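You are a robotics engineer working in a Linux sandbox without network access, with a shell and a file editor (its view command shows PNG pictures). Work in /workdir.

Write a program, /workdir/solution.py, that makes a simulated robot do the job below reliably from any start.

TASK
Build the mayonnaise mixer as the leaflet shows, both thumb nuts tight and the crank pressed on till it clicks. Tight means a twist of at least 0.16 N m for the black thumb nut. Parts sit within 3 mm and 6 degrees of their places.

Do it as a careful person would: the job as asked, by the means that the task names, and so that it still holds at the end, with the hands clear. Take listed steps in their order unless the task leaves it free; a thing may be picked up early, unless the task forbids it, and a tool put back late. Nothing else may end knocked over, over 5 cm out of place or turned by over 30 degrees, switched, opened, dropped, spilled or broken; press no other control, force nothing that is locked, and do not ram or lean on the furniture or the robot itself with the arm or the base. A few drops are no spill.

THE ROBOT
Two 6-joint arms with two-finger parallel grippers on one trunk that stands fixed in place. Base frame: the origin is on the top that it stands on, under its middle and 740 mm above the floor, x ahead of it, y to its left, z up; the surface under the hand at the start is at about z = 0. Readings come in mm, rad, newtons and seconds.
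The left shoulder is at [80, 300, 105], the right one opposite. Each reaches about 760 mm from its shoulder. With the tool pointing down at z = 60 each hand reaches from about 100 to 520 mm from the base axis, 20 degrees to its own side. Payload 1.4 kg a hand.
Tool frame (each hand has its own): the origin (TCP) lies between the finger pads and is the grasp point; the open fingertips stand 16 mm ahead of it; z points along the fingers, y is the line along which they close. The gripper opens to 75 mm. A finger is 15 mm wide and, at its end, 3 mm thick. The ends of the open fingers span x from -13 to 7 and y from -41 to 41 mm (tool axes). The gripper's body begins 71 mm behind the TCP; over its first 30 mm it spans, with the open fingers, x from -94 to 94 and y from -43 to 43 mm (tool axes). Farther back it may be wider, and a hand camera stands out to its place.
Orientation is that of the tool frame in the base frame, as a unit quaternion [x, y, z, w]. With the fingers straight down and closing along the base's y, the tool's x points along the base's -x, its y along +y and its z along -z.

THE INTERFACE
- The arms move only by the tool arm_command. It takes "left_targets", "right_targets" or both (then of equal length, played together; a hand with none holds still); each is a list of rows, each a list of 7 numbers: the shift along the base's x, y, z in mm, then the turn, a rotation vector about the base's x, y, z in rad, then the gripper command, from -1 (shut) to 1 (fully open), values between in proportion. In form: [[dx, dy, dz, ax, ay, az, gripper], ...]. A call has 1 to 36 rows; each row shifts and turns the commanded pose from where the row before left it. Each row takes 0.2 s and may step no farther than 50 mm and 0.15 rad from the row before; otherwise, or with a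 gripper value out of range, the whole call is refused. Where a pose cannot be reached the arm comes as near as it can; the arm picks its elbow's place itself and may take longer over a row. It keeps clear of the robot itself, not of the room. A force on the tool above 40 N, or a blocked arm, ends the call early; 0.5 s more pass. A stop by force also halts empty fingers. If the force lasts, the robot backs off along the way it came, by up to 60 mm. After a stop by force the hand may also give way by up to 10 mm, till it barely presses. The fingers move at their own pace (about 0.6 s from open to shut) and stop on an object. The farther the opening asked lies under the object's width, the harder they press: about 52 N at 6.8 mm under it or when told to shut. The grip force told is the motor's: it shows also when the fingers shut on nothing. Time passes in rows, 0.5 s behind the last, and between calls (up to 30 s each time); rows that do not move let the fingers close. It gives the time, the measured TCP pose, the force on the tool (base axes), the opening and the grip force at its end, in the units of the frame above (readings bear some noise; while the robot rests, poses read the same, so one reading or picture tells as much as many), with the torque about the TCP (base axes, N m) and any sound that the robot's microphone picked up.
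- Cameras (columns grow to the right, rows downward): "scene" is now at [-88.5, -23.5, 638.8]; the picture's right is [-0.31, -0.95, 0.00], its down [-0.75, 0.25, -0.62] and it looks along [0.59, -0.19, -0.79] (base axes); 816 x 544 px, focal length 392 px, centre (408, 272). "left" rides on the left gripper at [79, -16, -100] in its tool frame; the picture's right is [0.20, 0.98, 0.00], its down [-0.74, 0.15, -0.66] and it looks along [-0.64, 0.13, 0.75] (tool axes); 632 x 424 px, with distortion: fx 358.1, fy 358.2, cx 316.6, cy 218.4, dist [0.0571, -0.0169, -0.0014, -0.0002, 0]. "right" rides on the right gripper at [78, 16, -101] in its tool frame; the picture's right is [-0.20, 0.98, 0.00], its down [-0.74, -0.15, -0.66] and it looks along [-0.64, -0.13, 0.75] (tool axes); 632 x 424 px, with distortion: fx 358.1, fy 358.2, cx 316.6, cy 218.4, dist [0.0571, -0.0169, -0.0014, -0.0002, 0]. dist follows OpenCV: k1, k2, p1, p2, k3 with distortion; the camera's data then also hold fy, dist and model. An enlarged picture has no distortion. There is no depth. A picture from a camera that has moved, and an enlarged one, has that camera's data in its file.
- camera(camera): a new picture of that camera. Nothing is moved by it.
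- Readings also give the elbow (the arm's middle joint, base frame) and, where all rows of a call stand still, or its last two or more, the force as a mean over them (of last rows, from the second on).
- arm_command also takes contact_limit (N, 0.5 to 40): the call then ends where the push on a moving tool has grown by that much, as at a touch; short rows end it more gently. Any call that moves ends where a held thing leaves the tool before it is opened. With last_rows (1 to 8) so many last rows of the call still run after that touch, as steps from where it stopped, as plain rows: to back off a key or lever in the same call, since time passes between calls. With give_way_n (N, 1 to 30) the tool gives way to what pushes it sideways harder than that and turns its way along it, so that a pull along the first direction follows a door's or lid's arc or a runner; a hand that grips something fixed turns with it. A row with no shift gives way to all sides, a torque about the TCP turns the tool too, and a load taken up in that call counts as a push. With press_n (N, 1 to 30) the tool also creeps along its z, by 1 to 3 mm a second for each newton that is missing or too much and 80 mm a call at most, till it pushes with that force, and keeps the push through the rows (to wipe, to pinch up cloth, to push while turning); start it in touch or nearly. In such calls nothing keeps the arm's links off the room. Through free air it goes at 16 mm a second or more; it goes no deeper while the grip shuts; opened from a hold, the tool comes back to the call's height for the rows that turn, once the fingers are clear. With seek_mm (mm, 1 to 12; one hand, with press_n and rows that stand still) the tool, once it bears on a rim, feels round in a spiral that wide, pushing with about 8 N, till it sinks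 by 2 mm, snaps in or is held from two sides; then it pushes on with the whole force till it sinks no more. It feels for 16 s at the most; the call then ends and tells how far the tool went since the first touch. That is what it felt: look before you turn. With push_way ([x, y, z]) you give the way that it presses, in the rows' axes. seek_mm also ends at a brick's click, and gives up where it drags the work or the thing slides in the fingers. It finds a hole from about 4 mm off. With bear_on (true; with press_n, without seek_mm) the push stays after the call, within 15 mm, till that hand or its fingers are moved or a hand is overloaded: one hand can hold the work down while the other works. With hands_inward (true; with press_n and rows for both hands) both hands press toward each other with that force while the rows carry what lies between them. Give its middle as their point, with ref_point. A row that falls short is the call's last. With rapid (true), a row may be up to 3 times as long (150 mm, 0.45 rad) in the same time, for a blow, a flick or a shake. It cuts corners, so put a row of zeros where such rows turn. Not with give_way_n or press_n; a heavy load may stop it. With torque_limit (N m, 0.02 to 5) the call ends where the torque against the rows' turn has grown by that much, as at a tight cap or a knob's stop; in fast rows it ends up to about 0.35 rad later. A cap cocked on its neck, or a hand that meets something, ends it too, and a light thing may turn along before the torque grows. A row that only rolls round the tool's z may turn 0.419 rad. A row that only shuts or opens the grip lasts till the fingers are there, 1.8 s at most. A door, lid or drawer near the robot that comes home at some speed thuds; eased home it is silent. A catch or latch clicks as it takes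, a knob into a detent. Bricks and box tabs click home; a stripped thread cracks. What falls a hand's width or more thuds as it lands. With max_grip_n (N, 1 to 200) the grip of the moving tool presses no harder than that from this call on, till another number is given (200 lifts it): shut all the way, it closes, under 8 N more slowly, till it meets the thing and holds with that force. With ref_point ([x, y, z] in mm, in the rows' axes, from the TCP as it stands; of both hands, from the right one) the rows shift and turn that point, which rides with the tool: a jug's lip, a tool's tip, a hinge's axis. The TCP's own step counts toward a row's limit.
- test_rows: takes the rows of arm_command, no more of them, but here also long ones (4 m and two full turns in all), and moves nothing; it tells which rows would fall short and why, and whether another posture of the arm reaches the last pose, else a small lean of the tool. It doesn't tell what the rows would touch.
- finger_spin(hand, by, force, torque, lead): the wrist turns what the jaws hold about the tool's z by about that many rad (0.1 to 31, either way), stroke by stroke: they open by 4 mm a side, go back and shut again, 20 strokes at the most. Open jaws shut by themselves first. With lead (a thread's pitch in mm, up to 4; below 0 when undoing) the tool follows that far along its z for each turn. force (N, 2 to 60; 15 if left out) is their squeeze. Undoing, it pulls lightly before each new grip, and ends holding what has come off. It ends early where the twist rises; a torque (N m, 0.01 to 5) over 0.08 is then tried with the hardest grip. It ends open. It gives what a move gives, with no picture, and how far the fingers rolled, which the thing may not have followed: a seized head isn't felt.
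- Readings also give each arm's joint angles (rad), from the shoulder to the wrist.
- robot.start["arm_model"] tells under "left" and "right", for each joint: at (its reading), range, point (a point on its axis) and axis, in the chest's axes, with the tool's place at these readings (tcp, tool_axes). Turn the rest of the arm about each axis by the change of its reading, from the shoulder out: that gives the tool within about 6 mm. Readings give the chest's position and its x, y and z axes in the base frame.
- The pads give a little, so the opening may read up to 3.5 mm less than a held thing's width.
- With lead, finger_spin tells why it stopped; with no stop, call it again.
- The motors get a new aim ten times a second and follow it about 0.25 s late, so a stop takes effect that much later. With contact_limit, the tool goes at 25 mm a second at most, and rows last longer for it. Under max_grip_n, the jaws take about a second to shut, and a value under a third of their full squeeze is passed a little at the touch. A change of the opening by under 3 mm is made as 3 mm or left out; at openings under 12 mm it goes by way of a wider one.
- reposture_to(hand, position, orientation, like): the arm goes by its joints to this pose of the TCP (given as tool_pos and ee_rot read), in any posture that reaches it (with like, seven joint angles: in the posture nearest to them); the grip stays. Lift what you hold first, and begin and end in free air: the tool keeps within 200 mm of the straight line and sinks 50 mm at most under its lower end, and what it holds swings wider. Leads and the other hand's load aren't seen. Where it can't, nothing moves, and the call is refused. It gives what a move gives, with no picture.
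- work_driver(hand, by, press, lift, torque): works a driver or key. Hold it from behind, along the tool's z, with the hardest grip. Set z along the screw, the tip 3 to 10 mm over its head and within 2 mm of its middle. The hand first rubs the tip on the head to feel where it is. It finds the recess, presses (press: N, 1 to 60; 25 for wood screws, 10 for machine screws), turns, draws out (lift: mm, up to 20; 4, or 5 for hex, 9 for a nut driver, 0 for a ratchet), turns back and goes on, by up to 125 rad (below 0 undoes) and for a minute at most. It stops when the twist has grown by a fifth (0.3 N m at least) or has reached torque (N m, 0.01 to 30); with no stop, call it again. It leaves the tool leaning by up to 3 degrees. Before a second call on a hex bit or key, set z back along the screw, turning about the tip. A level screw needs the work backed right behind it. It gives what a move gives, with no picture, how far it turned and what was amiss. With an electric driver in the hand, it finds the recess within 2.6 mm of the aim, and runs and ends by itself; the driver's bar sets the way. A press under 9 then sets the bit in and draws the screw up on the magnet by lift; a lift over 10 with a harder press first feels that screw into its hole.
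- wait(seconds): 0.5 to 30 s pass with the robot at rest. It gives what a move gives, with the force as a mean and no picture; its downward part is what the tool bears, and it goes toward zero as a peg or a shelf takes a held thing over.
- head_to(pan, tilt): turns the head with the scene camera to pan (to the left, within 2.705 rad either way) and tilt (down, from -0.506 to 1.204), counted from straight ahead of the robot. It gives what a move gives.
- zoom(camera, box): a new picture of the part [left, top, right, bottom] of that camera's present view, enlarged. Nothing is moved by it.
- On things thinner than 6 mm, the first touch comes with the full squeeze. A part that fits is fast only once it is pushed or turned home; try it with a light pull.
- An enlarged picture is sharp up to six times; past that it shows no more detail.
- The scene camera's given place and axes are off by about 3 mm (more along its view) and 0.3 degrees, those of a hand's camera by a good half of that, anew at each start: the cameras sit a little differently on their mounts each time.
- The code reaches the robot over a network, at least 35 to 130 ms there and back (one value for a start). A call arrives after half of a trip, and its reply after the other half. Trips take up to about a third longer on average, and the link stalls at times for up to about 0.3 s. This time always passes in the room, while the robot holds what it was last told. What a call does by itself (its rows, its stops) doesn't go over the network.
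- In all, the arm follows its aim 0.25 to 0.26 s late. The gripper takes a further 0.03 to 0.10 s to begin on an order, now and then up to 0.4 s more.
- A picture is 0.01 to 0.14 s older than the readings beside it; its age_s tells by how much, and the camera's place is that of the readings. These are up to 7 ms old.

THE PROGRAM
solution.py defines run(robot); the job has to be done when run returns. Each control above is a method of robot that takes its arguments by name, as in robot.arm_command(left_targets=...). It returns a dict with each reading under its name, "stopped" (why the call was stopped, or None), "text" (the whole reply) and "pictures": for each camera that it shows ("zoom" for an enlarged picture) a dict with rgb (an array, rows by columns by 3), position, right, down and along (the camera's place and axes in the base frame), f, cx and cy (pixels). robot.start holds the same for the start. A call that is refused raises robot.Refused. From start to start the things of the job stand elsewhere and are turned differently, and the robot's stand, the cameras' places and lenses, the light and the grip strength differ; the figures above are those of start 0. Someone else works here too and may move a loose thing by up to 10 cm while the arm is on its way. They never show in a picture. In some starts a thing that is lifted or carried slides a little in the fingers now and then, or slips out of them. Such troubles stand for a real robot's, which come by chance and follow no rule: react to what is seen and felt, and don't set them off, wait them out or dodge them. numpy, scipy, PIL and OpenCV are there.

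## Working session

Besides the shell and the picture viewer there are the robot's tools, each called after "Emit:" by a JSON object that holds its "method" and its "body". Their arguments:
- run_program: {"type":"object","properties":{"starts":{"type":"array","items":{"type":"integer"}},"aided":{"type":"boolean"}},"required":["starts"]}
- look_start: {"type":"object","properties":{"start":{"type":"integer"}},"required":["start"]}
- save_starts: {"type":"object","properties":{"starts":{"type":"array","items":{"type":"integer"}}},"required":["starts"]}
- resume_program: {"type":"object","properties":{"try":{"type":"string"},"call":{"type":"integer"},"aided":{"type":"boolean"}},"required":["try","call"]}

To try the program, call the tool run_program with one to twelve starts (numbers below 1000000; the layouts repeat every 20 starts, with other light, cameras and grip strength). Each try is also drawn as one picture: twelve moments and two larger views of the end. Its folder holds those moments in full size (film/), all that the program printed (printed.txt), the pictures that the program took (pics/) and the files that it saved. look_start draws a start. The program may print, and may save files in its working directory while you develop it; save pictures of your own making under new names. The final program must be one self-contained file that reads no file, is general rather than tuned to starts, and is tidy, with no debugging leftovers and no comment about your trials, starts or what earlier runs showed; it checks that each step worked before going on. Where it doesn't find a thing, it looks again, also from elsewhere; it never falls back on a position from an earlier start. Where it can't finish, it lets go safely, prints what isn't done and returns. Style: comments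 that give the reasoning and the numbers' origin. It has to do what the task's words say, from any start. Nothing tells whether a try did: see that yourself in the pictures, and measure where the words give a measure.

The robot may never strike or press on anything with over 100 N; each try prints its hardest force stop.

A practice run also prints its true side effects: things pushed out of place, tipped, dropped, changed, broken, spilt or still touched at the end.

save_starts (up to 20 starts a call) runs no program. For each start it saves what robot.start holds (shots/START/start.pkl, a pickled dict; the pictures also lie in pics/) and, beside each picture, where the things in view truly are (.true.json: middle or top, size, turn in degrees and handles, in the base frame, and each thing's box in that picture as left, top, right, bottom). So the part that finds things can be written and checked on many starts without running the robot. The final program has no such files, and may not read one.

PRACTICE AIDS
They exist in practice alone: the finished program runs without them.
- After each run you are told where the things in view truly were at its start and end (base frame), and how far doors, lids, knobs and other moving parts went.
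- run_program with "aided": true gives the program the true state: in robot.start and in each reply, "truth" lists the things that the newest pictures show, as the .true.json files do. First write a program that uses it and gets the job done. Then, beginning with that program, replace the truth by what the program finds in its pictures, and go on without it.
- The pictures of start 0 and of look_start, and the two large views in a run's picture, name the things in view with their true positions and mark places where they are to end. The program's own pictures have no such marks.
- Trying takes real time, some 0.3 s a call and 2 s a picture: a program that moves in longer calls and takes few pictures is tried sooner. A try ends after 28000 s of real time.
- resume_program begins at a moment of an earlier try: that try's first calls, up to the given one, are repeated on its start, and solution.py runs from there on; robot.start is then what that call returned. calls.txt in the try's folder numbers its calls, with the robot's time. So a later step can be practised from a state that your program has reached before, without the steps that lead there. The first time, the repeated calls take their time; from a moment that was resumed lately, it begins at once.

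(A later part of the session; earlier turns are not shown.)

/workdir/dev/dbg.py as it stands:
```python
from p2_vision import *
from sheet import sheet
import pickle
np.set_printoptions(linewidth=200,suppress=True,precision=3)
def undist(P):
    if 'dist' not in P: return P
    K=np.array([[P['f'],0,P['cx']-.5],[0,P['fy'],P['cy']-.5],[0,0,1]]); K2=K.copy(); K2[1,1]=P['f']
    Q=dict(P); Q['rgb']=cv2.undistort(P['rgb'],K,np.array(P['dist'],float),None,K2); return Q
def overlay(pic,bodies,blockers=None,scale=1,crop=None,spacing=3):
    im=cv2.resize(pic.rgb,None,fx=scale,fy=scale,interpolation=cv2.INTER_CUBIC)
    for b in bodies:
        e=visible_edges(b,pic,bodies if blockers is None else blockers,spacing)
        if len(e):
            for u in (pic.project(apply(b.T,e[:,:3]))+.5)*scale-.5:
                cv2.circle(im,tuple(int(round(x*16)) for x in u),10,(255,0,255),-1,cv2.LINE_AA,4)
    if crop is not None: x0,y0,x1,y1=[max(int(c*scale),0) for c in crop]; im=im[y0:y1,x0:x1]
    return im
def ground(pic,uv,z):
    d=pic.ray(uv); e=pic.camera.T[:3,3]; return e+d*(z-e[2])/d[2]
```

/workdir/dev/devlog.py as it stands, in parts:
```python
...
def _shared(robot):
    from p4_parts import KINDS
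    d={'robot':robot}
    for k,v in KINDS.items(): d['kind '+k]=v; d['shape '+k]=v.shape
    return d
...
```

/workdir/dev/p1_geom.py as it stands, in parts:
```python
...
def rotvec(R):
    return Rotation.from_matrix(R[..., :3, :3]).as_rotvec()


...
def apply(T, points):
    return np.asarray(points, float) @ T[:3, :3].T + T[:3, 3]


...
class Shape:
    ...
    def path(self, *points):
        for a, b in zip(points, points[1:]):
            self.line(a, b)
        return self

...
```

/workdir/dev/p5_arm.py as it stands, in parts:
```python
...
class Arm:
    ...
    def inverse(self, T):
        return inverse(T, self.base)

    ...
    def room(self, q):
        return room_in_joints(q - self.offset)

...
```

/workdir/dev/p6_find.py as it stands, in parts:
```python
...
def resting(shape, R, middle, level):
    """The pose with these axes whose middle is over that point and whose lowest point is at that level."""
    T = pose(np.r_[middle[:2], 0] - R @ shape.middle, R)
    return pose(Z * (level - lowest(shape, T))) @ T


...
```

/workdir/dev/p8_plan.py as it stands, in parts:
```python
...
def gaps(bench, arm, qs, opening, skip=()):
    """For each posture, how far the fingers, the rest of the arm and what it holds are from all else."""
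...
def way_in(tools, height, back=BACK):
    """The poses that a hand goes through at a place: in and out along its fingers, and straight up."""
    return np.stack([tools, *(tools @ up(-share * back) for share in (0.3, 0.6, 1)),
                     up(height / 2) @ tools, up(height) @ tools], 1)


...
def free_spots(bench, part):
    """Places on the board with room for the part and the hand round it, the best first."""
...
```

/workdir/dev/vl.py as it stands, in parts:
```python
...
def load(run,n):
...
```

View /tmp/s.jpg

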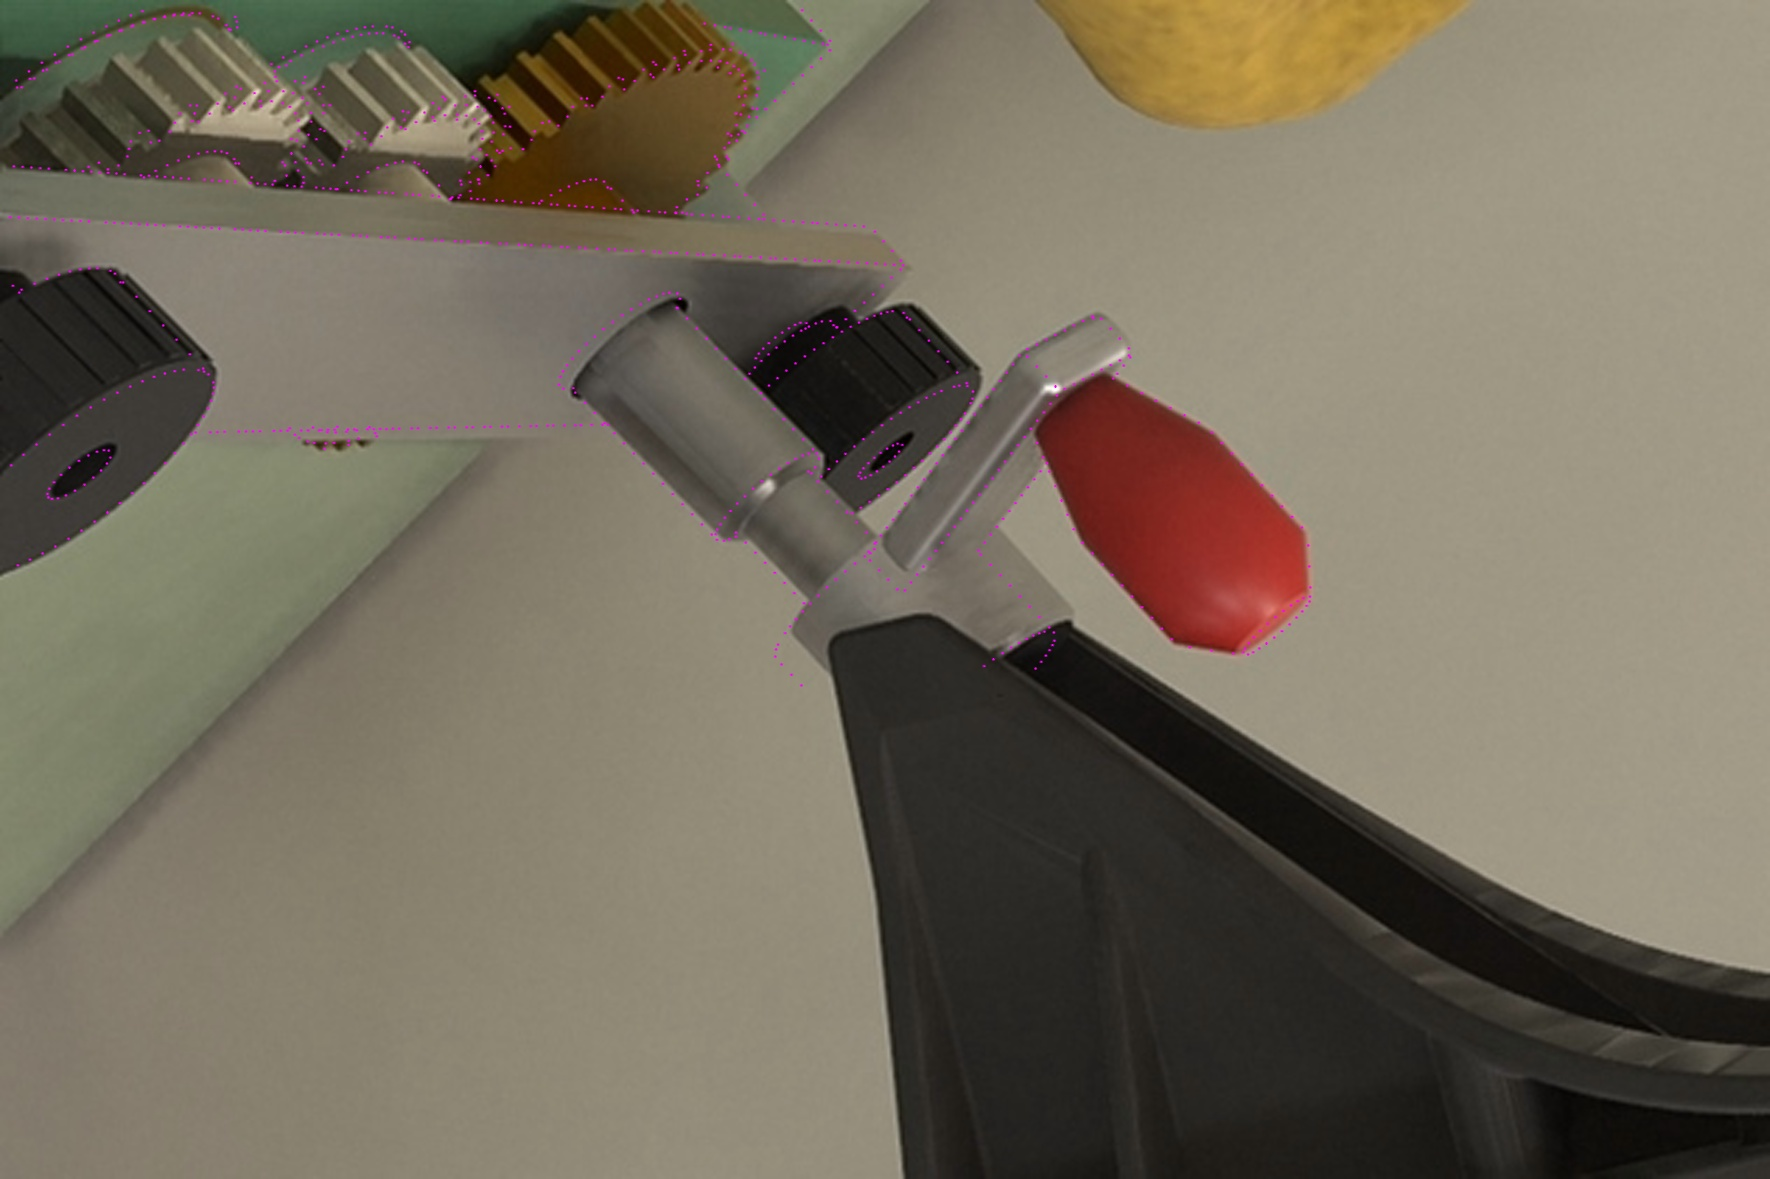

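```bash
cd /workdir; cat > /tmp/lc.py <<'E'
import sys; sys.path.insert(0,'/workdir/dev')
from vl import *
import glob,os
for run in sys.argv[1:]:
  print(run)
  fs=[(f,pickle.load(open(f,'rb'))) for f in sorted(glob.glob(f'runs/{run}/looks/*.pkl'))]
  fs=[(f,d) for f,d in fs if any(p['cam'].startswith('left') for p in d['pictures'])]
  for f,d in [fs[i] for i in (0,1,2,4,8,len(fs)//2,-1) if i<len(fs)]:
        L=[p for p in d['pictures'] if p['cam'].startswith('left')]; H=[p for p in d['pictures'] if p['cam'].startswith('scene')]
        S=d['bodies']['stand']; C=inv(S)@L[0]['T']; p=apply(inv(C),[0,0,160]); p2=apply(inv(C),[0,0,0]); Hd=inv(S)@H[0]['T'];  h=apply(inv(Hd),[0,0,160])
        print(os.path.basename(f)[:18].ljust(18),S[:2,3].round(1),np.degrees(rotvec(S))[2].round(2),C[:3,3].round(1),(p[:2]/p[2]*650).round(1),(p2[:2]/p2[2]*650).round(1),Hd[:3,3].round(1),(h[:2]/h[2]*650).round(1),' '.join(f"{k[:7]}:{apply(inv(S)@T,[0,0,z])[:2].round(1)}" for k,z in (('large gear',58),('left thumb nut',8),('right thumb nut',8)) if k in d['bodies'] for T in [d['bodies'][k]] if T[2,3]>100))
E
python /tmp/lc.py 029_start104 029_start106 029_start107 029_start105; python - <<'E'
import sys; sys.path.insert(0,'/workdir/dev')
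from vl import *
d,allb,bodies,arms,pics=load('029_start109',2)
cv2.imwrite('/tmp/s.jpg',overlay(pics[1],bodies,bodies+arms,scale=2.8,spacing=3)[...,::-1])
E
```

```text
029_start104
002_three_views.pk [ 296.6 -251.6] -90.22 [-612.3  136.   337.2] [-231.6  -72.6] [-342.5 -204.9] [-216.3 -387.   625.9] [ 28.7 -26.4] 
006_jar.pkl        [ 296.5 -251.7] -90.27 [-612.4  135.5  337.3] [-232.3  -72.9] [-343.3 -205.2] [-216.1 -387.2  625.9] [ 28.8 -26.4] 
007_jar.pkl        [ 296.7 -251.8] -90.27 [-612.5  135.4  337.3] [-232.5  -73.1] [-343.5 -205.4] [-216.  -387.3  625.9] [ 28.8 -26.5] 
009_jar.pkl        [ 296.4 -251.6] -90.26 [-611.6  136.3  337.6] [-238.7  -70.9] [-350.8 -203.6] [-215.9 -387.1  625.8] [ 28.8 -26.4] 
016_bridge.pkl     [ 296.7 -251.9] -90.29 [-611.9  135.8  337.8] [-240.2  -71.6] [-352.7 -204.3] [-216.  -387.2  625.9] [ 28.9 -26.5] 
051_large_gear_bri [ 297.  -251.6] -90.32 [-611.2  134.9  339.7] [-243.3  -73.5] [-356.4 -206.4] [-216.  -387.4  625.5] [ 28.8 -26.7] large g:[47.4  0.1]
104_crank_large_ge [ 297.1 -252.1] -90.36 [-611.2  133.2  341. ] [-241.9  -76.5] [-356.4 -208.5] [-215.4 -391.4  623.6] [ 28.4 -27.6] large g:[48.6  1.3] left th:[-95.   -1.1] right t:[95.5 -0.6]
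029_start106
002_three_views.pk [ 302.5 -255.3] -90.26 [-604.6  137.   340.2] [-232.7  -83.6] [-352.2 -212.9] [-219.4 -393.3  633.8] [ 29.8 -25. ] 
006_jar.pkl        [ 302.4 -255.3] -90.29 [-604.7  136.8  340.2] [-234.1  -83.4] [-353.9 -212.8] [-219.3 -393.4  633.8] [ 29.8 -25.1] 
007_jar.pkl        [ 302.3 -255.3] -90.34 [-604.6  136.5  340.3] [-235.9  -82.9] [-356.1 -212.4] [-219.  -393.4  633.7] [ 29.9 -25.1] 
012_bridge.pkl     [ 302.2 -255.3] -90.35 [-604.4  136.8  340.4] [-238.3  -82.1] [-358.8 -211.7] [-218.9 -393.3  633.7] [ 29.9 -25.1] 
019_left_beater_br [ 302.2 -255.1] -90.36 [-604.1  136.9  340.7] [-241.6  -81.8] [-362.8 -211.5] [-218.8 -393.3  633.7] [ 29.9 -25. ] 
070_strap.pkl      [ 302.5 -255.1] -90.33 [-603.8  136.4  342.1] [-243.4  -86.4] [-365.7 -216.4] [-219.3 -392.8  633.1] [ 29.9 -25.1] large g:[48.9  1.8]
139_drip_pin_funne [ 302.4 -255.2] -90.33 [-603.1  137.5  343.5] [-243.8  -87.3] [-367.2 -216.4] [-219.  -393.6  632.9] [ 30.  -25.3] large g:[49.2  2.9] left th:[-94.9   0.2] right t:[95.8  0.6]
029_start107
002_three_views.pk [ 305.8 -259.8] -90.62 [-607.4  131.2  331.5] [-272.4 -140.3] [-394.5 -290.5] [-221.3 -398.   637.2] [ 30.3 -30.9] 
006_jar.pkl        [ 305.8 -259.8] -90.64 [-607.4  131.   331.5] [-272.7 -140.3] [-394.9 -290.6] [-221.2 -398.1  637.2] [ 30.3 -31. ] 
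007_jar.pkl        [ 305.8 -259.8] -90.63 [-607.4  131.1  331.6] [-273.3 -140.1] [-395.6 -290.4] [-221.3 -398.   637.2] [ 30.3 -31. ] 
012_bridge.pkl     [ 305.7 -259.7] -90.64 [-607.   131.7  331.8] [-278.  -139.9] [-401.3 -290.7] [-221.2 -397.8  637.3] [ 30.4 -30.9] 
019_left_beater_br [ 305.9 -259.6] -90.65 [-606.5  131.5  332.5] [-280.9 -140.1] [-404.9 -291.2] [-221.  -398.1  637.2] [ 30.3 -31. ] 
055_strap.pkl      [ 306.  -259.5] -90.72 [-605.6  129.8  335.6] [-284.2 -145.9] [-409.3 -297.9] [-220.2 -397.9  637.3] [ 30.1 -30.6] large g:[48.4  0.7]
110_crank_large_ge [ 305.9 -259.7] -90.59 [-605.3  131.4  335.8] [-284.2 -147.8] [-410.5 -299.6] [-221.1 -398.3  636.4] [ 30.1 -31. ] large g:[47.7  2.3] left th:[-94.2   0.6] right t:[96.3  1. ]
029_start105
002_three_views.pk [ 305.4 -257. ] -89.74 [-613.4  123.1  341.4] [-276.5 -104.4] [-397.2 -244.8] [-224.9 -394.4  634.9] [ 29.7 -26.1] 
006_jar.pkl        [ 305.3 -257.1] -89.77 [-613.5  122.9  341.4] [-277.2 -104.7] [-398.1 -245.3] [-224.8 -394.5  634.9] [ 29.7 -26.2] 
007_jar.pkl        [ 305.1 -257. ] -89.76 [-613.1  123.7  341.4] [-282.7 -100.8] [-404.7 -241.2] [-224.8 -394.3  634.9] [ 29.7 -26.2] 
009_jar.pkl        [ 305.2 -257.2] -89.79 [-613.3  123.6  341.5] [-284.1 -100.6] [-406.6 -240.9] [-224.7 -394.5  634.9] [ 29.7 -26.2] 
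016_bridge.pkl     [ 305.6 -257.1] -89.87 [-613.2  122.3  341.8] [-285.4 -103.5] [-408.3 -244.4] [-224.1 -394.9  635.2] [ 29.7 -26.2] 
017_bridge.pkl     [ 305.5 -257.1] -89.89 [-613.2  122.1  342. ] [-285.6 -103.9] [-408.6 -244.8] [-223.9 -394.9  635.3] [ 29.7 -26.2] 
033_bridge.pkl     [ 305.2 -257. ] -89.99 [-613.1  121.1  343.6] [-286.2 -104.1] [-409.3 -244.8] [-222.9 -394.5  635.9] [ 30.1 -25.9] 
```

View /tmp/s.jpg

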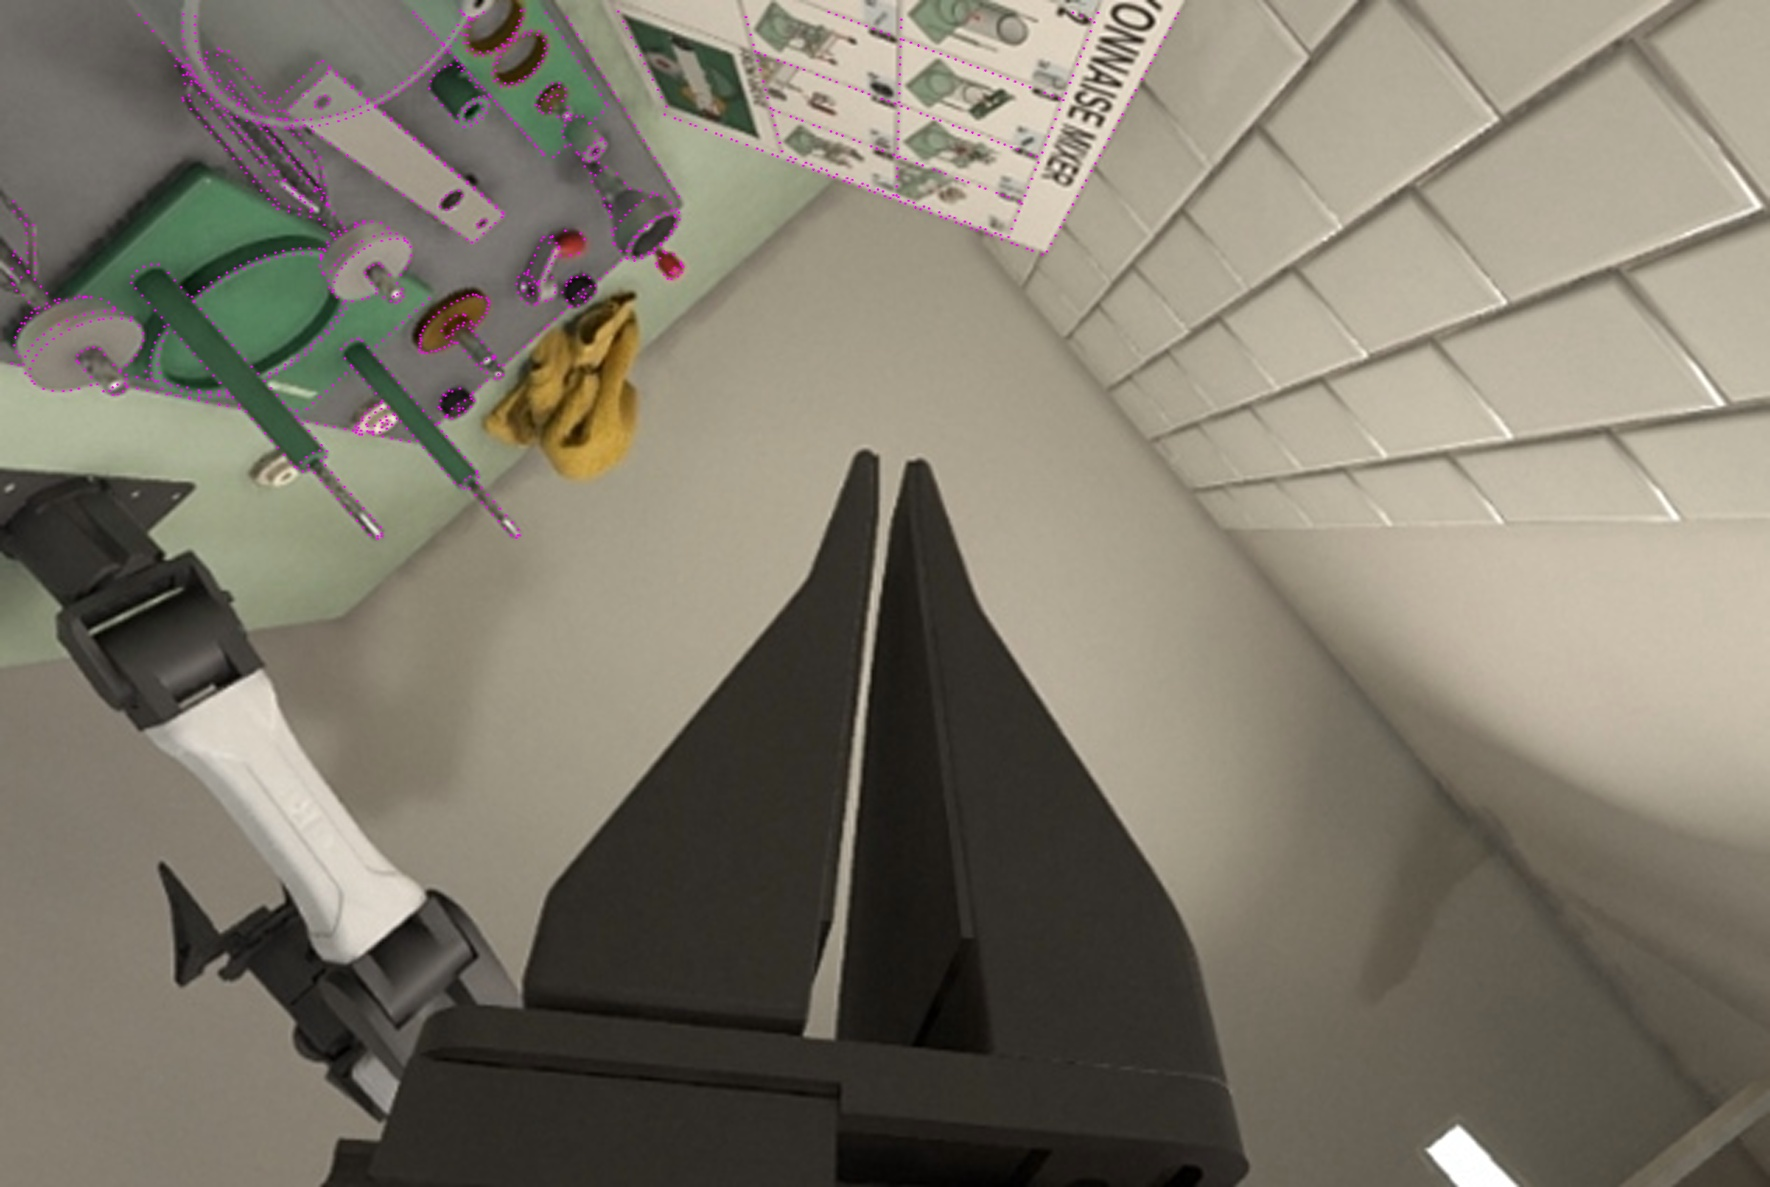

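```bash
cd /workdir; ls runs/029_start109/pics | head -30 | tr '\n' ' '; ls runs/029_start109/pics | wc -l; python - <<'E'
import json,glob,numpy as np
np.set_printoptions(linewidth=200,suppress=True,precision=4)
n=0
for f in sorted(glob.glob('runs/029_start109/pics/*.json')):
    if 'true' in f: continue
    d=json.load(open(f))
    if d.get('position',[0,0])[1]>200:
        n+=1
        if n<14 or n%10==0: print(f[-16:],d['position'],np.array(d['along']),np.array(d['right']),d.get('f'),d.get('cx'),d.get('cy'))
E
```

```text
000_left.json 000_left.png 000_right.json 000_right.png 000_scene.json 000_scene.png 004_scene.json 004_scene.png 005_zoom.json 005_zoom.png 006_zoom.json 006_zoom.png 007_zoom.json 007_zoom.png 008_zoom.json 008_zoom.png 009_zoom.json 009_zoom.png 010_zoom.json 010_zoom.png 011_zoom.json 011_zoom.png 012_zoom.json 012_zoom.png 013_zoom.json 013_zoom.png 014_zoom.json 014_zoom.png 015_zoom.json 015_zoom.png 678
cs/000_left.json [322.3, 277.8, 214.8] [ 0.645   0.1268 -0.7536] [-0.2135  0.9768 -0.0184] 358.1 316.6 218.4
cs/019_left.json [444.0, 352.6, 349.0] [-0.0429 -0.9965  0.0728] [0.7679 0.0137 0.6405] 358.1 316.6 218.4
cs/046_zoom.json [443.5, 354.1, 355.3] [-0.0426 -0.9965  0.071 ] [0.7538 0.0146 0.6569] 1950.3 1411.8 669.0
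cs/053_zoom.json [443.8, 354.1, 355.9] [-0.0427 -0.9966  0.0707] [0.7527 0.0144 0.6583] 1932.0 1449.5 704.4
cs/074_zoom.json [443.5, 354.1, 357.4] [-0.0432 -0.9966  0.0703] [0.7493 0.0142 0.6621] 1938.1 1368.4 601.7
s/1006_zoom.json [443.8, 352.3, 362.7] [-0.0569 -0.9957  0.0727] [0.7309 0.0081 0.6825] 2142.2 1075.4 309.6
s/1014_zoom.json [443.8, 352.3, 362.7] [-0.0569 -0.9957  0.0727] [0.7309 0.0081 0.6825] 2144.7 1076.8 311.4
s/1024_zoom.json [443.8, 352.3, 362.7] [-0.0569 -0.9957  0.0727] [0.7309 0.0081 0.6825] 2142.2 984.9 331.0
s/1029_zoom.json [443.8, 352.3, 362.7] [-0.0568 -0.9957  0.0727] [0.7309 0.0081 0.6825] 2134.8 978.1 328.9
s/1085_zoom.json [443.8, 352.3, 362.8] [-0.0568 -0.9957  0.0726] [0.7307 0.0081 0.6826] 2142.2 1055.9 254.5
s/1093_zoom.json [443.8, 352.3, 362.8] [-0.0568 -0.9957  0.0726] [0.7307 0.0081 0.6826] 2142.2 1073.7 304.6
s/1098_zoom.json [443.8, 352.3, 362.8] [-0.0568 -0.9957  0.0726] [0.7307 0.0081 0.6826] 2142.2 1076.4 305.2
s/1113_zoom.json [443.8, 352.3, 362.8] [-0.0568 -0.9957  0.0726] [0.7307 0.0081 0.6827] 2139.7 1045.6 336.5
s/1178_zoom.json [443.8, 352.3, 362.8] [-0.0568 -0.9957  0.0726] [0.7306 0.0081 0.6828] 1960.6 1168.6 186.9
cs/234_zoom.json [443.7, 353.6, 361.9] [-0.05   -0.9963  0.0706] [0.7365 0.011  0.6763] 2009.6 1206.6 398.3
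cs/412_zoom.json [444.0, 353.0, 363.0] [-0.0547 -0.996   0.0716] [0.7321 0.0088 0.6811] 2009.6 1185.3 397.9
cs/541_zoom.json [444.2, 352.9, 363.1] [-0.0556 -0.9959  0.0719] [0.7313 0.0084 0.682 ] 1693.4 1106.0 287.5
cs/959_zoom.json [443.8, 352.3, 362.7] [-0.0569 -0.9957  0.0727] [0.731  0.0081 0.6823] 2142.2 1003.5 294.4
```

```bash
cd /workdir; for s in 105 111; do echo S $s; awk '/== bridge carried/{f=1} f&&n++<42' runs/029_start$s/log.txt | cut -c1-150 | grep -v "bring\|trim"; done; for s in 104 106 107 109; do echo S $s; awk '/== bridge carried/{f=1} /== left beater/{f=0} f' runs/029_start$s/log.txt | grep "lower\|lined\|stuck\|seated" | cut -c1-100; grep -A1 "== bridge  " runs/029_start$s/log.txt | tail -1; done; grep -A1 "== bridge  " runs/029_start{105,111}/log.txt | grep grasp
```

```text
S 105
== bridge carried  call 83  t 137  real 172
    look 14 sure 1.02 hand [-0.6 -0.3 -0.4] offset [ 0.2 -0.3  0.1 -3.2  0.1 -0.1] {'bridge': 1.01, 'stand': 0.91}
      part [-0.6 -0.3 -0.2] [-0.3  0.   0.1] at [ 292.9 -257.4  204.8]
    lined up? [1.6 0.2 0.3] [ 0.2 -0.1 -0.3]
    look 15 sure 1.03 hand [-0.1 -0.2 -0.1] offset [ 0.1 -0.3  0.1 -3.2  0.1 -0.2] {'bridge': 1.01, 'stand': 0.92}
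      part [ 0.  -0.2 -0.1] [-0.  -0.   0.1] at [ 293.8 -257.2  205.7]
    lined up? [ 0.7  0.  -0.7] [ 0.   0.1 -0. ]
      lower 49.3 [-0.4  0. ] [2.0, -0.2, 0.7]
      lower 45.1 [-0.6  0.5] [1.3, -0.5, 0.8]
      lower 42.3 [-0.8 -0.4] [1.8, -1.7, 0.3]
      lower 33.9 [-0.5 -0.3] [2.2, -0.4, 0.6]
      lower 31.2 [-0.8 -0.6] [2.0, -2.3, 2.0]
      lower 30.6 [-0.8 -0.5] [0.5, -2.0, 4.5]
      lower 23.6 [-0.3 -0.4] [1.6, 0.3, 0.1]
      lower 19.5 [-0.5  0.9] [1.3, -1.2, 3.1]
      lower 19.5 [-0.4 -0.4] [0.0, -2.1, 6.7]
      lower 20.8 [0.1 0.1] [0.8, -4.4, 8.8]
      stuck 20.6
      tries [0.89, 0.98]
    look 16 sure 1.02 hand [ 0.3 -0.3  0.1] offset [-0.1 -0.4  0.2 -3.4 -0.1 -0. ] {'bridge': 0.98, 'stand': 0.96}
      part [-0.4 -0.7 -1.6] [-0.7  2.8 -0.3] at [ 294.2 -257.8  196.3]
      lower 33.7 [-0.5 -1.3] [2.1, -0.7, 0.3]
      lower 25.1 [-1.2  0.1] [0.8, 1.2, 0.3]
      lower 19.9 [-0.9  0.1] [1.5, -1.0, 1.9]
S 111
== bridge carried  call 73  t 134  real 160
    look 13 sure 1.06 hand [-0.5  0.   0.5] offset [-0.8 -0.7  0.9  0.9 -0.6 -1.6] {'bridge': 0.95, 'stand': 0.88}
      part [-0.6 -0.   0.5] [-0. -0.  0.] at [ 292.7 -259.5  204.6]
    lined up? [ 1.6 -0.2  0.5] [ 0.1 -0.4 -0.1]
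    look 14 sure 1.06 hand [ 0.3  0.5 -0.4] offset [-0.7 -0.5  0.9  0.9 -0.6 -1.6] {'bridge': 0.95, 'stand': 0.89}
      part [ 0.3  0.5 -0.5] [-0.   0.1  0.1] at [ 293.8 -259.3  205. ]
    lined up? [ 0.4 -0.5 -0. ] [-0.   0.1 -0.1]
      lower 47.4 [0.9 0.4] [2.2, -0.9, -0.3]
      lower 44.8 [0.4 0.4] [2.6, 0.6, 0.0]
      lower 37.1 [-1.2  0.5] [2.0, -0.8, 0.5]
      lower 31.0 [-0.9 -0.1] [2.3, -1.6, 0.5]
      lower 30.1 [-0.9 -0.2] [0.0, -1.2, 3.2]
      lower 29.4 [-0.7 -0. ] [1.2, -2.1, 3.1]
      lower 29.3 [-0.2 -0.2] [0.6, -1.2, 4.8]
      lower 24.9 [-0.1  0.3] [1.1, 0.1, 4.4]
      lower 25.4 [-0.1  0.2] [0.4, 0.1, 5.2]
      lower 25.9 [0.3 0.4] [0.0, -1.8, 8.6]
      stuck 26.3
      tries [0.87, 0.94]
    look 15 sure 1.07 hand [-0.  -0.7 -0.1] offset [-0.8 -0.8  1.   0.7 -0.6 -1.7] {'bridge': 0.94, 'stand': 0.94}
      part [-0.9 -1.1 -1.9] [-1.5  3.7  0.2] at [ 294.2 -260.2  194.1]
      lower 33.8 [-0.8 -1. ] [1.9, -0.8, 0.3]
      lower 29.8 [-1.2  0.1] [1.8, -0.2, 2.8]
      lower 29.5 [-0.5  0.4] [-0.5, 0.1, 4.4]
      lower 29.4 [-0.1 -1.3] [1.2, -2.4, 7.1]
      stuck 30.1
    look 16 sure 1.02 hand [-0.2 -0.1  0.3] offset [-0.9 -0.8  1.   0.8 -0.6 -1.6] {'bridge': 0.91, 'stand': 0.94}
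      part [-0.8 -1.2 -0.2] [-0.8  1.1 -1.1] at [ 294.2 -260.3  195. ]
      lower 35.5 [-0.8 -0.6] [2.2, -1.3, 1.7]
      lower 32.3 [-0.2 -0.4] [0.9, -2.0, 2.0]
S 104
    lined up? [ 1.3 -0.1 -1.3] [ 0.1 -0.3  0.2]
      lower 50.1 [-1.2 -0.8] [1.1, 0.7, 0.5]
      lower 46.7 [-1.6 -0.9] [1.4, 0.6, 1.2]
      lower 43.7 [-1.1 -0.8] [1.9, 1.0, 0.1]
      lower 34.9 [-0.6 -0.1] [1.6, 0.3, 0.2]
      lower 26.9 [-0.4 -0.4] [2.1, 0.8, 0.4]
      lower 19.6 [-0.8  0. ] [3.0, 0.2, -0.5]
      lower 12.2 [-1.   0.6] [3.2, 1.5, 0.9]
      lower 4.2 [-0.9 -0. ] [1.4, -0.2, 0.2]
      lower -0.2 [-1.1 -0. ] [1.1, -1.0, 1.1]
   seated [ 0.58 -0.17 -0.57  0.    0.01  0.  ] [0.83 0.01]
   grasp [-16. -42.  27.] [ 0.35  0.35 -0.87] q [ 0.1   0.35  1.77  0.59  1.25 -0.61]
S 106
    lined up? [ 1.4 -1.   1. ] [ 0.1 -0.3  0. ]
    lined up? [ 1.1 -0.5  0.6] [ 0.2 -0.2  0.1]
      lower 47.6 [-1.9  1.3] [1.4, 0.3, 0.3]
      lower 44.9 [-1.4 -0.2] [1.9, -0.5, 0.2]
      lower 36.9 [-1.2 -0.8] [2.6, -0.8, -0.1]
      lower 31.7 [-1.   0.8] [1.2, 0.9, 1.2]
      lower 25.9 [-0.5 -0.7] [1.6, 0.0, 0.0]
      lower 17.6 [-0.8  0.9] [1.3, 0.6, 0.2]
      lower 10.2 [-0.5 -0.8] [2.0, 0.1, 1.2]
      lower 3.4 [-1.3  0.8] [1.1, 2.0, 0.1]
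      lower 1.1 [-0.8 -0.8] [1.2, 0.1, -0.7]
      lower -0.1 [-0.8  0.2] [1.6, 2.5, 0.5]
   seated [ 1.12 -0.4  -0.75  0.    0.01  0.  ] [1.41 0.01]
   grasp [-17. -41.  27.] [ 0.27  0.27 -0.92] q [ 0.14  0.44  1.63  0.75  1.34 -0.6 ]
S 107
    lined up? [1.4 0.  0.1] [ 0.3 -0.1 -0.1]
      lower 48.7 [ 0.2 -0.3] [1.4, -0.2, 0.5]
      lower 45.5 [ 0.2 -0.3] [1.2, -0.1, 0.2]
      lower 42.5 [-0.5 -0.4] [1.8, 0.3, -0.3]
      lower 33.0 [-0.5 -1.1] [2.4, -0.9, -0.3]
      lower 24.3 [-0.6  0.2] [1.9, 0.0, 0.2]
      lower 16.2 [-0.8 -0.1] [2.4, 0.1, 1.1]
      lower 7.9 [-0.3  0.1] [2.7, 0.4, 0.3]
      lower -0.5 [-0.3  0.1] [1.9, 0.3, 0.0]
   seated [-0.41  0.04 -0.68  0.    0.    0.  ] [0.8  0.01]
   grasp [-16. -42.  27.] [ 0.36  0.35 -0.87] q [ 0.09  0.41  1.7   0.62  1.25 -0.62]
S 109
    lined up? [ 0.5 -1.3 -0.7] [-1.   0.8 -0.4]
      lower 48.5 [2.2 1.5] [1.6, 0.6, -0.1]
      lower 44.2 [0.1 0.8] [0.2, -0.7, -0.4]
      lower 36.7 [0.  0.4] [1.8, 1.0, -0.1]
      lower 30.6 [0.1 0.4] [1.6, 1.6, 2.4]
      lower 22.6 [0.4 0.5] [1.2, 1.6, 0.0]
      lower 14.5 [0.  0.2] [2.3, 1.6, 0.5]
      lower 6.6 [0.1 0.2] [1.8, 0.6, -0.1]
      lower -0.9 [ 0.4 -0.1] [1.6, 0.3, 0.5]
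   seated [ 0.23 -0.36 -0.9  -0.    0.01 -0.  ] [1.   0.01]
      aim_here [ 0.002  0.    -0.002  0.001  0.002  0.001] None
runs/029_start105/log.txt-   grasp [-17. -41.  27.] [ 0.27  0.27 -0.92] q [ 0.14  0.48  1.57  0.77  1.34 -0.61]
runs/029_start111/log.txt-   grasp [-17. -41.  27.] [ 0.27  0.27 -0.93] q [ 0.14  0.41  1.66  0.75  1.34 -0.61]
```

```bash
cd /workdir; grep -n -B7 "no place to put" runs/029_start105/log.txt | head -12 | cut -c1-170; grep -n -B7 "no place to put" runs/029_start107/log.txt | head -24| cut -c1-170; cat > /tmp/st.py <<'E'
import sys,glob,os,pickle; sys.path.insert(0,'/workdir/dev')
from p9_job import *
import devlog
np.set_printoptions(linewidth=200,suppress=True,precision=2)
def states(t):
    class R: pass
    sh=devlog._shared(R())
    class U(pickle.Unpickler):
        def persistent_load(s,k): return sh[k]
    return [(f,)+U(open(f,'rb')).load() for f in glob.glob('/workdir/states/*.pkl') if abs(float(os.path.basename(f).split('_')[0])-t)<0.6]
def state(t,call): return [j for f,j,n in states(t) if n==call][0]
E
```

```text
274-    look 33 sure 0.99 hand [ 1.   0.3 -0.5] offset [ 1.   0.   0.5 -3.7  0.7  0.7] {'bridge': 0.82, 'stand': 0.96}
275-      part [-1.9 -1.1 -3.2] [ 1.4  3.3 -2.3] at [ 295.6 -257.9  179.6]
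276-bridge: the bridge doesn't go in
277-== bridge  call 264  t 403  real 608
278-      aim_here [ 0.002  0.006 -0.002  0.     0.006  0.   ] None
279-    look 34 sure 1.00 hand [-0.8  0.2  1.3] offset [ 0.8 -0.1  0.2 -3.5  0.3  0.5] {'bridge': 1.04, 'stand': 1.09}
280-      part [-1.9  0.9  1.8] [ 0.1 -0.4 -0.7] at [ 293.7 -257.2  200.1]
281:bridge: there is no place to put the bridge down
282-== bridge  call 268  t 408  real 622
283-      aim_here [0.001 0.002 0.    0.    0.002 0.   ] None
284-    look 35 sure 1.03 hand [-0.3  0.1  0.8] offset [ 0.8 -0.2  0.1 -3.5  0.2  0.4] {'bridge': 1.0, 'stand': 1.06}
285-      part [-0.2  0.3  0.9] [ 0.1 -0.1  0.1] at [ 293.9 -256.8  199. ]
961-    look 110 sure 1.03 hand [-1.1  0.7 -0.1] offset [-0.6 -0.1  0.8 -8.6  0.7 -5.5] {'crank': 0.92, 'large gear': 1.01, 'stand': -1.0}
962-      part [-1.4  0.3 -0.2] [-0.2  1.3 -0.2] at [ 324.9 -310.1  238.6]
963-crank: the crank doesn't go in
964-== crank  call 901  t 1548  real 2313
965-      aim_here [ 0.     0.001 -0.002  0.006 -0.001  0.006] None
966-    look 111 sure 0.87 hand [-1.6  1.4  0.5] offset [ 0.3 -0.5  1.5 -9.1  2.  -5.5] {'crank': 1.12, 'stand': -1.0}
967-      part [-1.4  1.4  0.6] [-1.2 -1.6 -0. ] at [ 322.4 -307.6  250.3]
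968:crank: there is no place to put the crank down
969-== crank  call 905  t 1552  real 2318
970-      aim_here [0.    0.002 0.    0.003 0.    0.002] None
971-    look 112 sure 1.07 hand [-1.9  1.7 -0.4] offset [  1.4  -1.1   2.6 -10.1   3.2  -5.4] {'crank': 1.12, 'stand': -1.0}
972-      part [-1.6  1.6 -0.2] [-0.4 -0.9  0.2] at [ 320.6 -305.7  250.3]
973:crank: there is no place to put the crank down
974-== crank  call 908  t 1555  real 2320
975-      aim_here [0. 0. 0. 0. 0. 0.] None
976-    look 113 sure 1.15 hand [-1.   1.1 -0.2] offset [  2.   -1.4   3.1 -10.6   3.9  -5.4] {'crank': 1.12, 'stand': -1.0}
977-      part [-0.8  1.  -0.1] [-0.1 -0.5  0.2] at [ 319.6 -304.6  250.3]
978:crank: there is no place to put the crank down
979-== crank  call 911  t 1557  real 2323
980-      aim_here [0. 0. 0. 0. 0. 0.] None
981-    look 114 sure 1.16 hand [-0.4  0.5 -0.1] offset [  2.3  -1.5   3.4 -10.9   4.2  -5.4] {'crank': 1.12, 'stand': -1.0}
982-      part [-0.3  0.4 -0.1] [-0.1 -0.2  0.1] at [ 319.2 -304.1  250.3]
983:crank: there is no place to put the crank down
984-== crank  call 914  t 1559  real 2326
```

```bash
cd /workdir; cat > /tmp/t14.py <<'E'
from st import *
for t,c,name in ((408,268,'bridge'),(1552,905,'crank')):
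    job=state(t,c); part=job.arm.held; arm=job.arm
    print(name,arm.q,np.degrees(arm.offset),part.local[:3,3],'spots',free_spots(job,part))
    g=inv(part.local); held=arm.held; arm.held=None
    for stop in [part.came_from]+[resting(part.shape, rot(Z * yaw) @ part.T[:3, :3], spot, BOARD_TOP) for spot in free_spots(job, part)[:1] for yaw in ROUND[::3]]:
        W=way_in((stop@g)[None],18,AWAY)[0]; qs=arm.inverse(W)
        print(arm.room(qs).min().round(2),np.array(gaps(job,arm,qs,arm.grip+7,[part]))[:2].min(1) if np.isfinite(qs).all() else None, qs[0])
E
cd /tmp; python t14.py
```

```text
bridge [ 0.61 -0.55  2.01  1.11  2.16  0.77] [ 0.83 -0.14  0.21 -3.53  0.29  0.51] [-14.12  -6.7   51.64] spots []
0.91 [  8.73 -20.27] [0.32 0.24 2.12 0.04 2.04 0.46]
crank [ 0.62 -0.6   2.25  0.68  2.95  0.95] [ 0.34 -0.5   1.51 -9.15  1.96 -5.48] [20.65  0.28 15.04] spots [array([ 303.38, -539.62,   17.01]), array([448.04, -20.9 ,  16.99]), array([ 364.1 , -460.16,   17.01])]
0.15 [-0.79 31.15] [-1.    0.57  1.56  1.12  1.23  0.5 ]
-0.08 [ 13.68 -47.36] [-0.82  0.27  3.05 -1.62  1.57  0.2 ]
0.21 [ 13.68 -47.36] [-1.25  0.32  2.64 -1.03  0.37 -0.14]
-0.83 [ 13.68 -47.35] [-1.19  1.07  1.19  2.11  0.39 -2.62]
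-1.0 None [-0.97   nan   nan   nan  0.95 -2.85]
-1.0 None [-0.72   nan   nan   nan  1.47 -2.93]
-1.0 None [-0.46   nan   nan   nan  2.   -3.  ]
-1.18 [ 13.68 -47.36] [-0.26  1.    1.36  2.1   2.58  3.13]
0.18 [ 13.68 -47.36] [-0.26  0.22  2.72 -0.85  2.88  0.7 ]
```

```bash
cd /workdir; cat runs/0*/log.txt | grep SOUND | sort | uniq -c | sort -rn | head -20 | cut -c1-200; cat runs/029*/log.txt | grep -c SHORT; cat runs/029*/log.txt | grep SHORT | cut -c1-200 | head; python - <<'E'
import pickle
s=pickle.load(open('shots/0/start.pkl','rb')); print(list(s)); print(s['left_joint angles'])
E
cat /tmp/ed.py; cat dev/brief.sh
```

```text
      3    SOUND ['heard: snap']
      1    SOUND ['heard: thud']
113
   SHORT [ 0.064  0.114 -0.125  0.222  0.275  0.852] ["right joints allow a turn about the tool's z of: [1.92, -2.269]", 'stopped in row 12 (right hand): the torque grew by the amount asked; the comma
   SHORT [ 0.006 -0.021  0.02  -0.027  0.05   0.076] ["right joints allow a turn about the tool's z of: [2.443, -1.92]"]
   SHORT [ 0.006 -0.018  0.018 -0.023  0.051  0.083] ["right joints allow a turn about the tool's z of: [2.269, -2.094]"]
   SHORT [ 0.073  0.148 -0.143  0.215  0.211  0.578] ["right joints allow a turn about the tool's z of: [1.571, -2.793]", 'stopped in row 14 (right hand): the torque grew by the amount asked; the comm
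   SHORT [ 0.007 -0.024  0.019 -0.034  0.056  0.093] ["right joints allow a turn about the tool's z of: [2.793, -1.571]"]
   SHORT [0.004 0.029 0.035 0.092 0.013 0.044] ["right joints allow a turn about the tool's z of: [1.92, -2.618]"]
   SHORT [0.008 0.043 0.073 0.145 0.008 0.047] ["right joints allow a turn about the tool's z of: [1.92, -2.618]"]
   SHORT [0.006 0.064 0.089 0.185 0.005 0.044] ["right joints allow a turn about the tool's z of: [1.92, -2.618]"]
   SHORT [ 0.006  0.08   0.113  0.213 -0.003  0.044] ["right joints allow a turn about the tool's z of: [1.745, -2.269]", 'heard: snap']
   SHORT [ 0.012 -0.014 -0.071  0.032  0.021  0.011] ["right joints allow a turn about the tool's z of: [1.222, -3.142]"]
['stopped', 'text', 'time_s', 'left_tool_pos', 'left_ee_rot', 'left_ft_force', 'left_torque', 'left_opening', 'left_finger_force', 'left_joint angles', 'left_elbow', 'right_tool_pos', 'right_ee_rot', 'right_ft_force', 'right_torque', 'right_opening', 'right_finger_force', 'right_joint angles', 'right_elbow', 'chest position', 'chest axes', 'head pan, tilt', 'pictures', 'arm_model']
[0.009, 0.433, 0.0, 1.337, 1.372, 1.553, 0.019]
def sub(f,a,b,n=1):
    f='/workdir/dev/'+f
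    s=open(f).read(); assert s.count(a)>=1,(f,a); open(f,'w').write(s.replace(a,b) if n==0 else s.replace(a,b,n))
def between(f,a,b,new):
    f='/workdir/dev/'+f
    s=open(f).read(); i=s.index(a); j=s.index(b,i) if b else len(s); open(f,'w').write(s[:i]+new+s[j:])
#!/bin/sh
# brief.sh RUN : the events of a run
grep -v "bring\|trim\|  part \[\|    look \|lower \|stroke \|lined up\|grasp \[\|opening \|tries \|SHORT" $(ls /workdir/runs/$1/log.txt /workdir/runs/$1/printed.txt 2>/dev/null | head -1) | sed 's/the commanded pose is now the measured one//; s/stopped in row . (right hand): //' | cut -c1-${2:-150}
```

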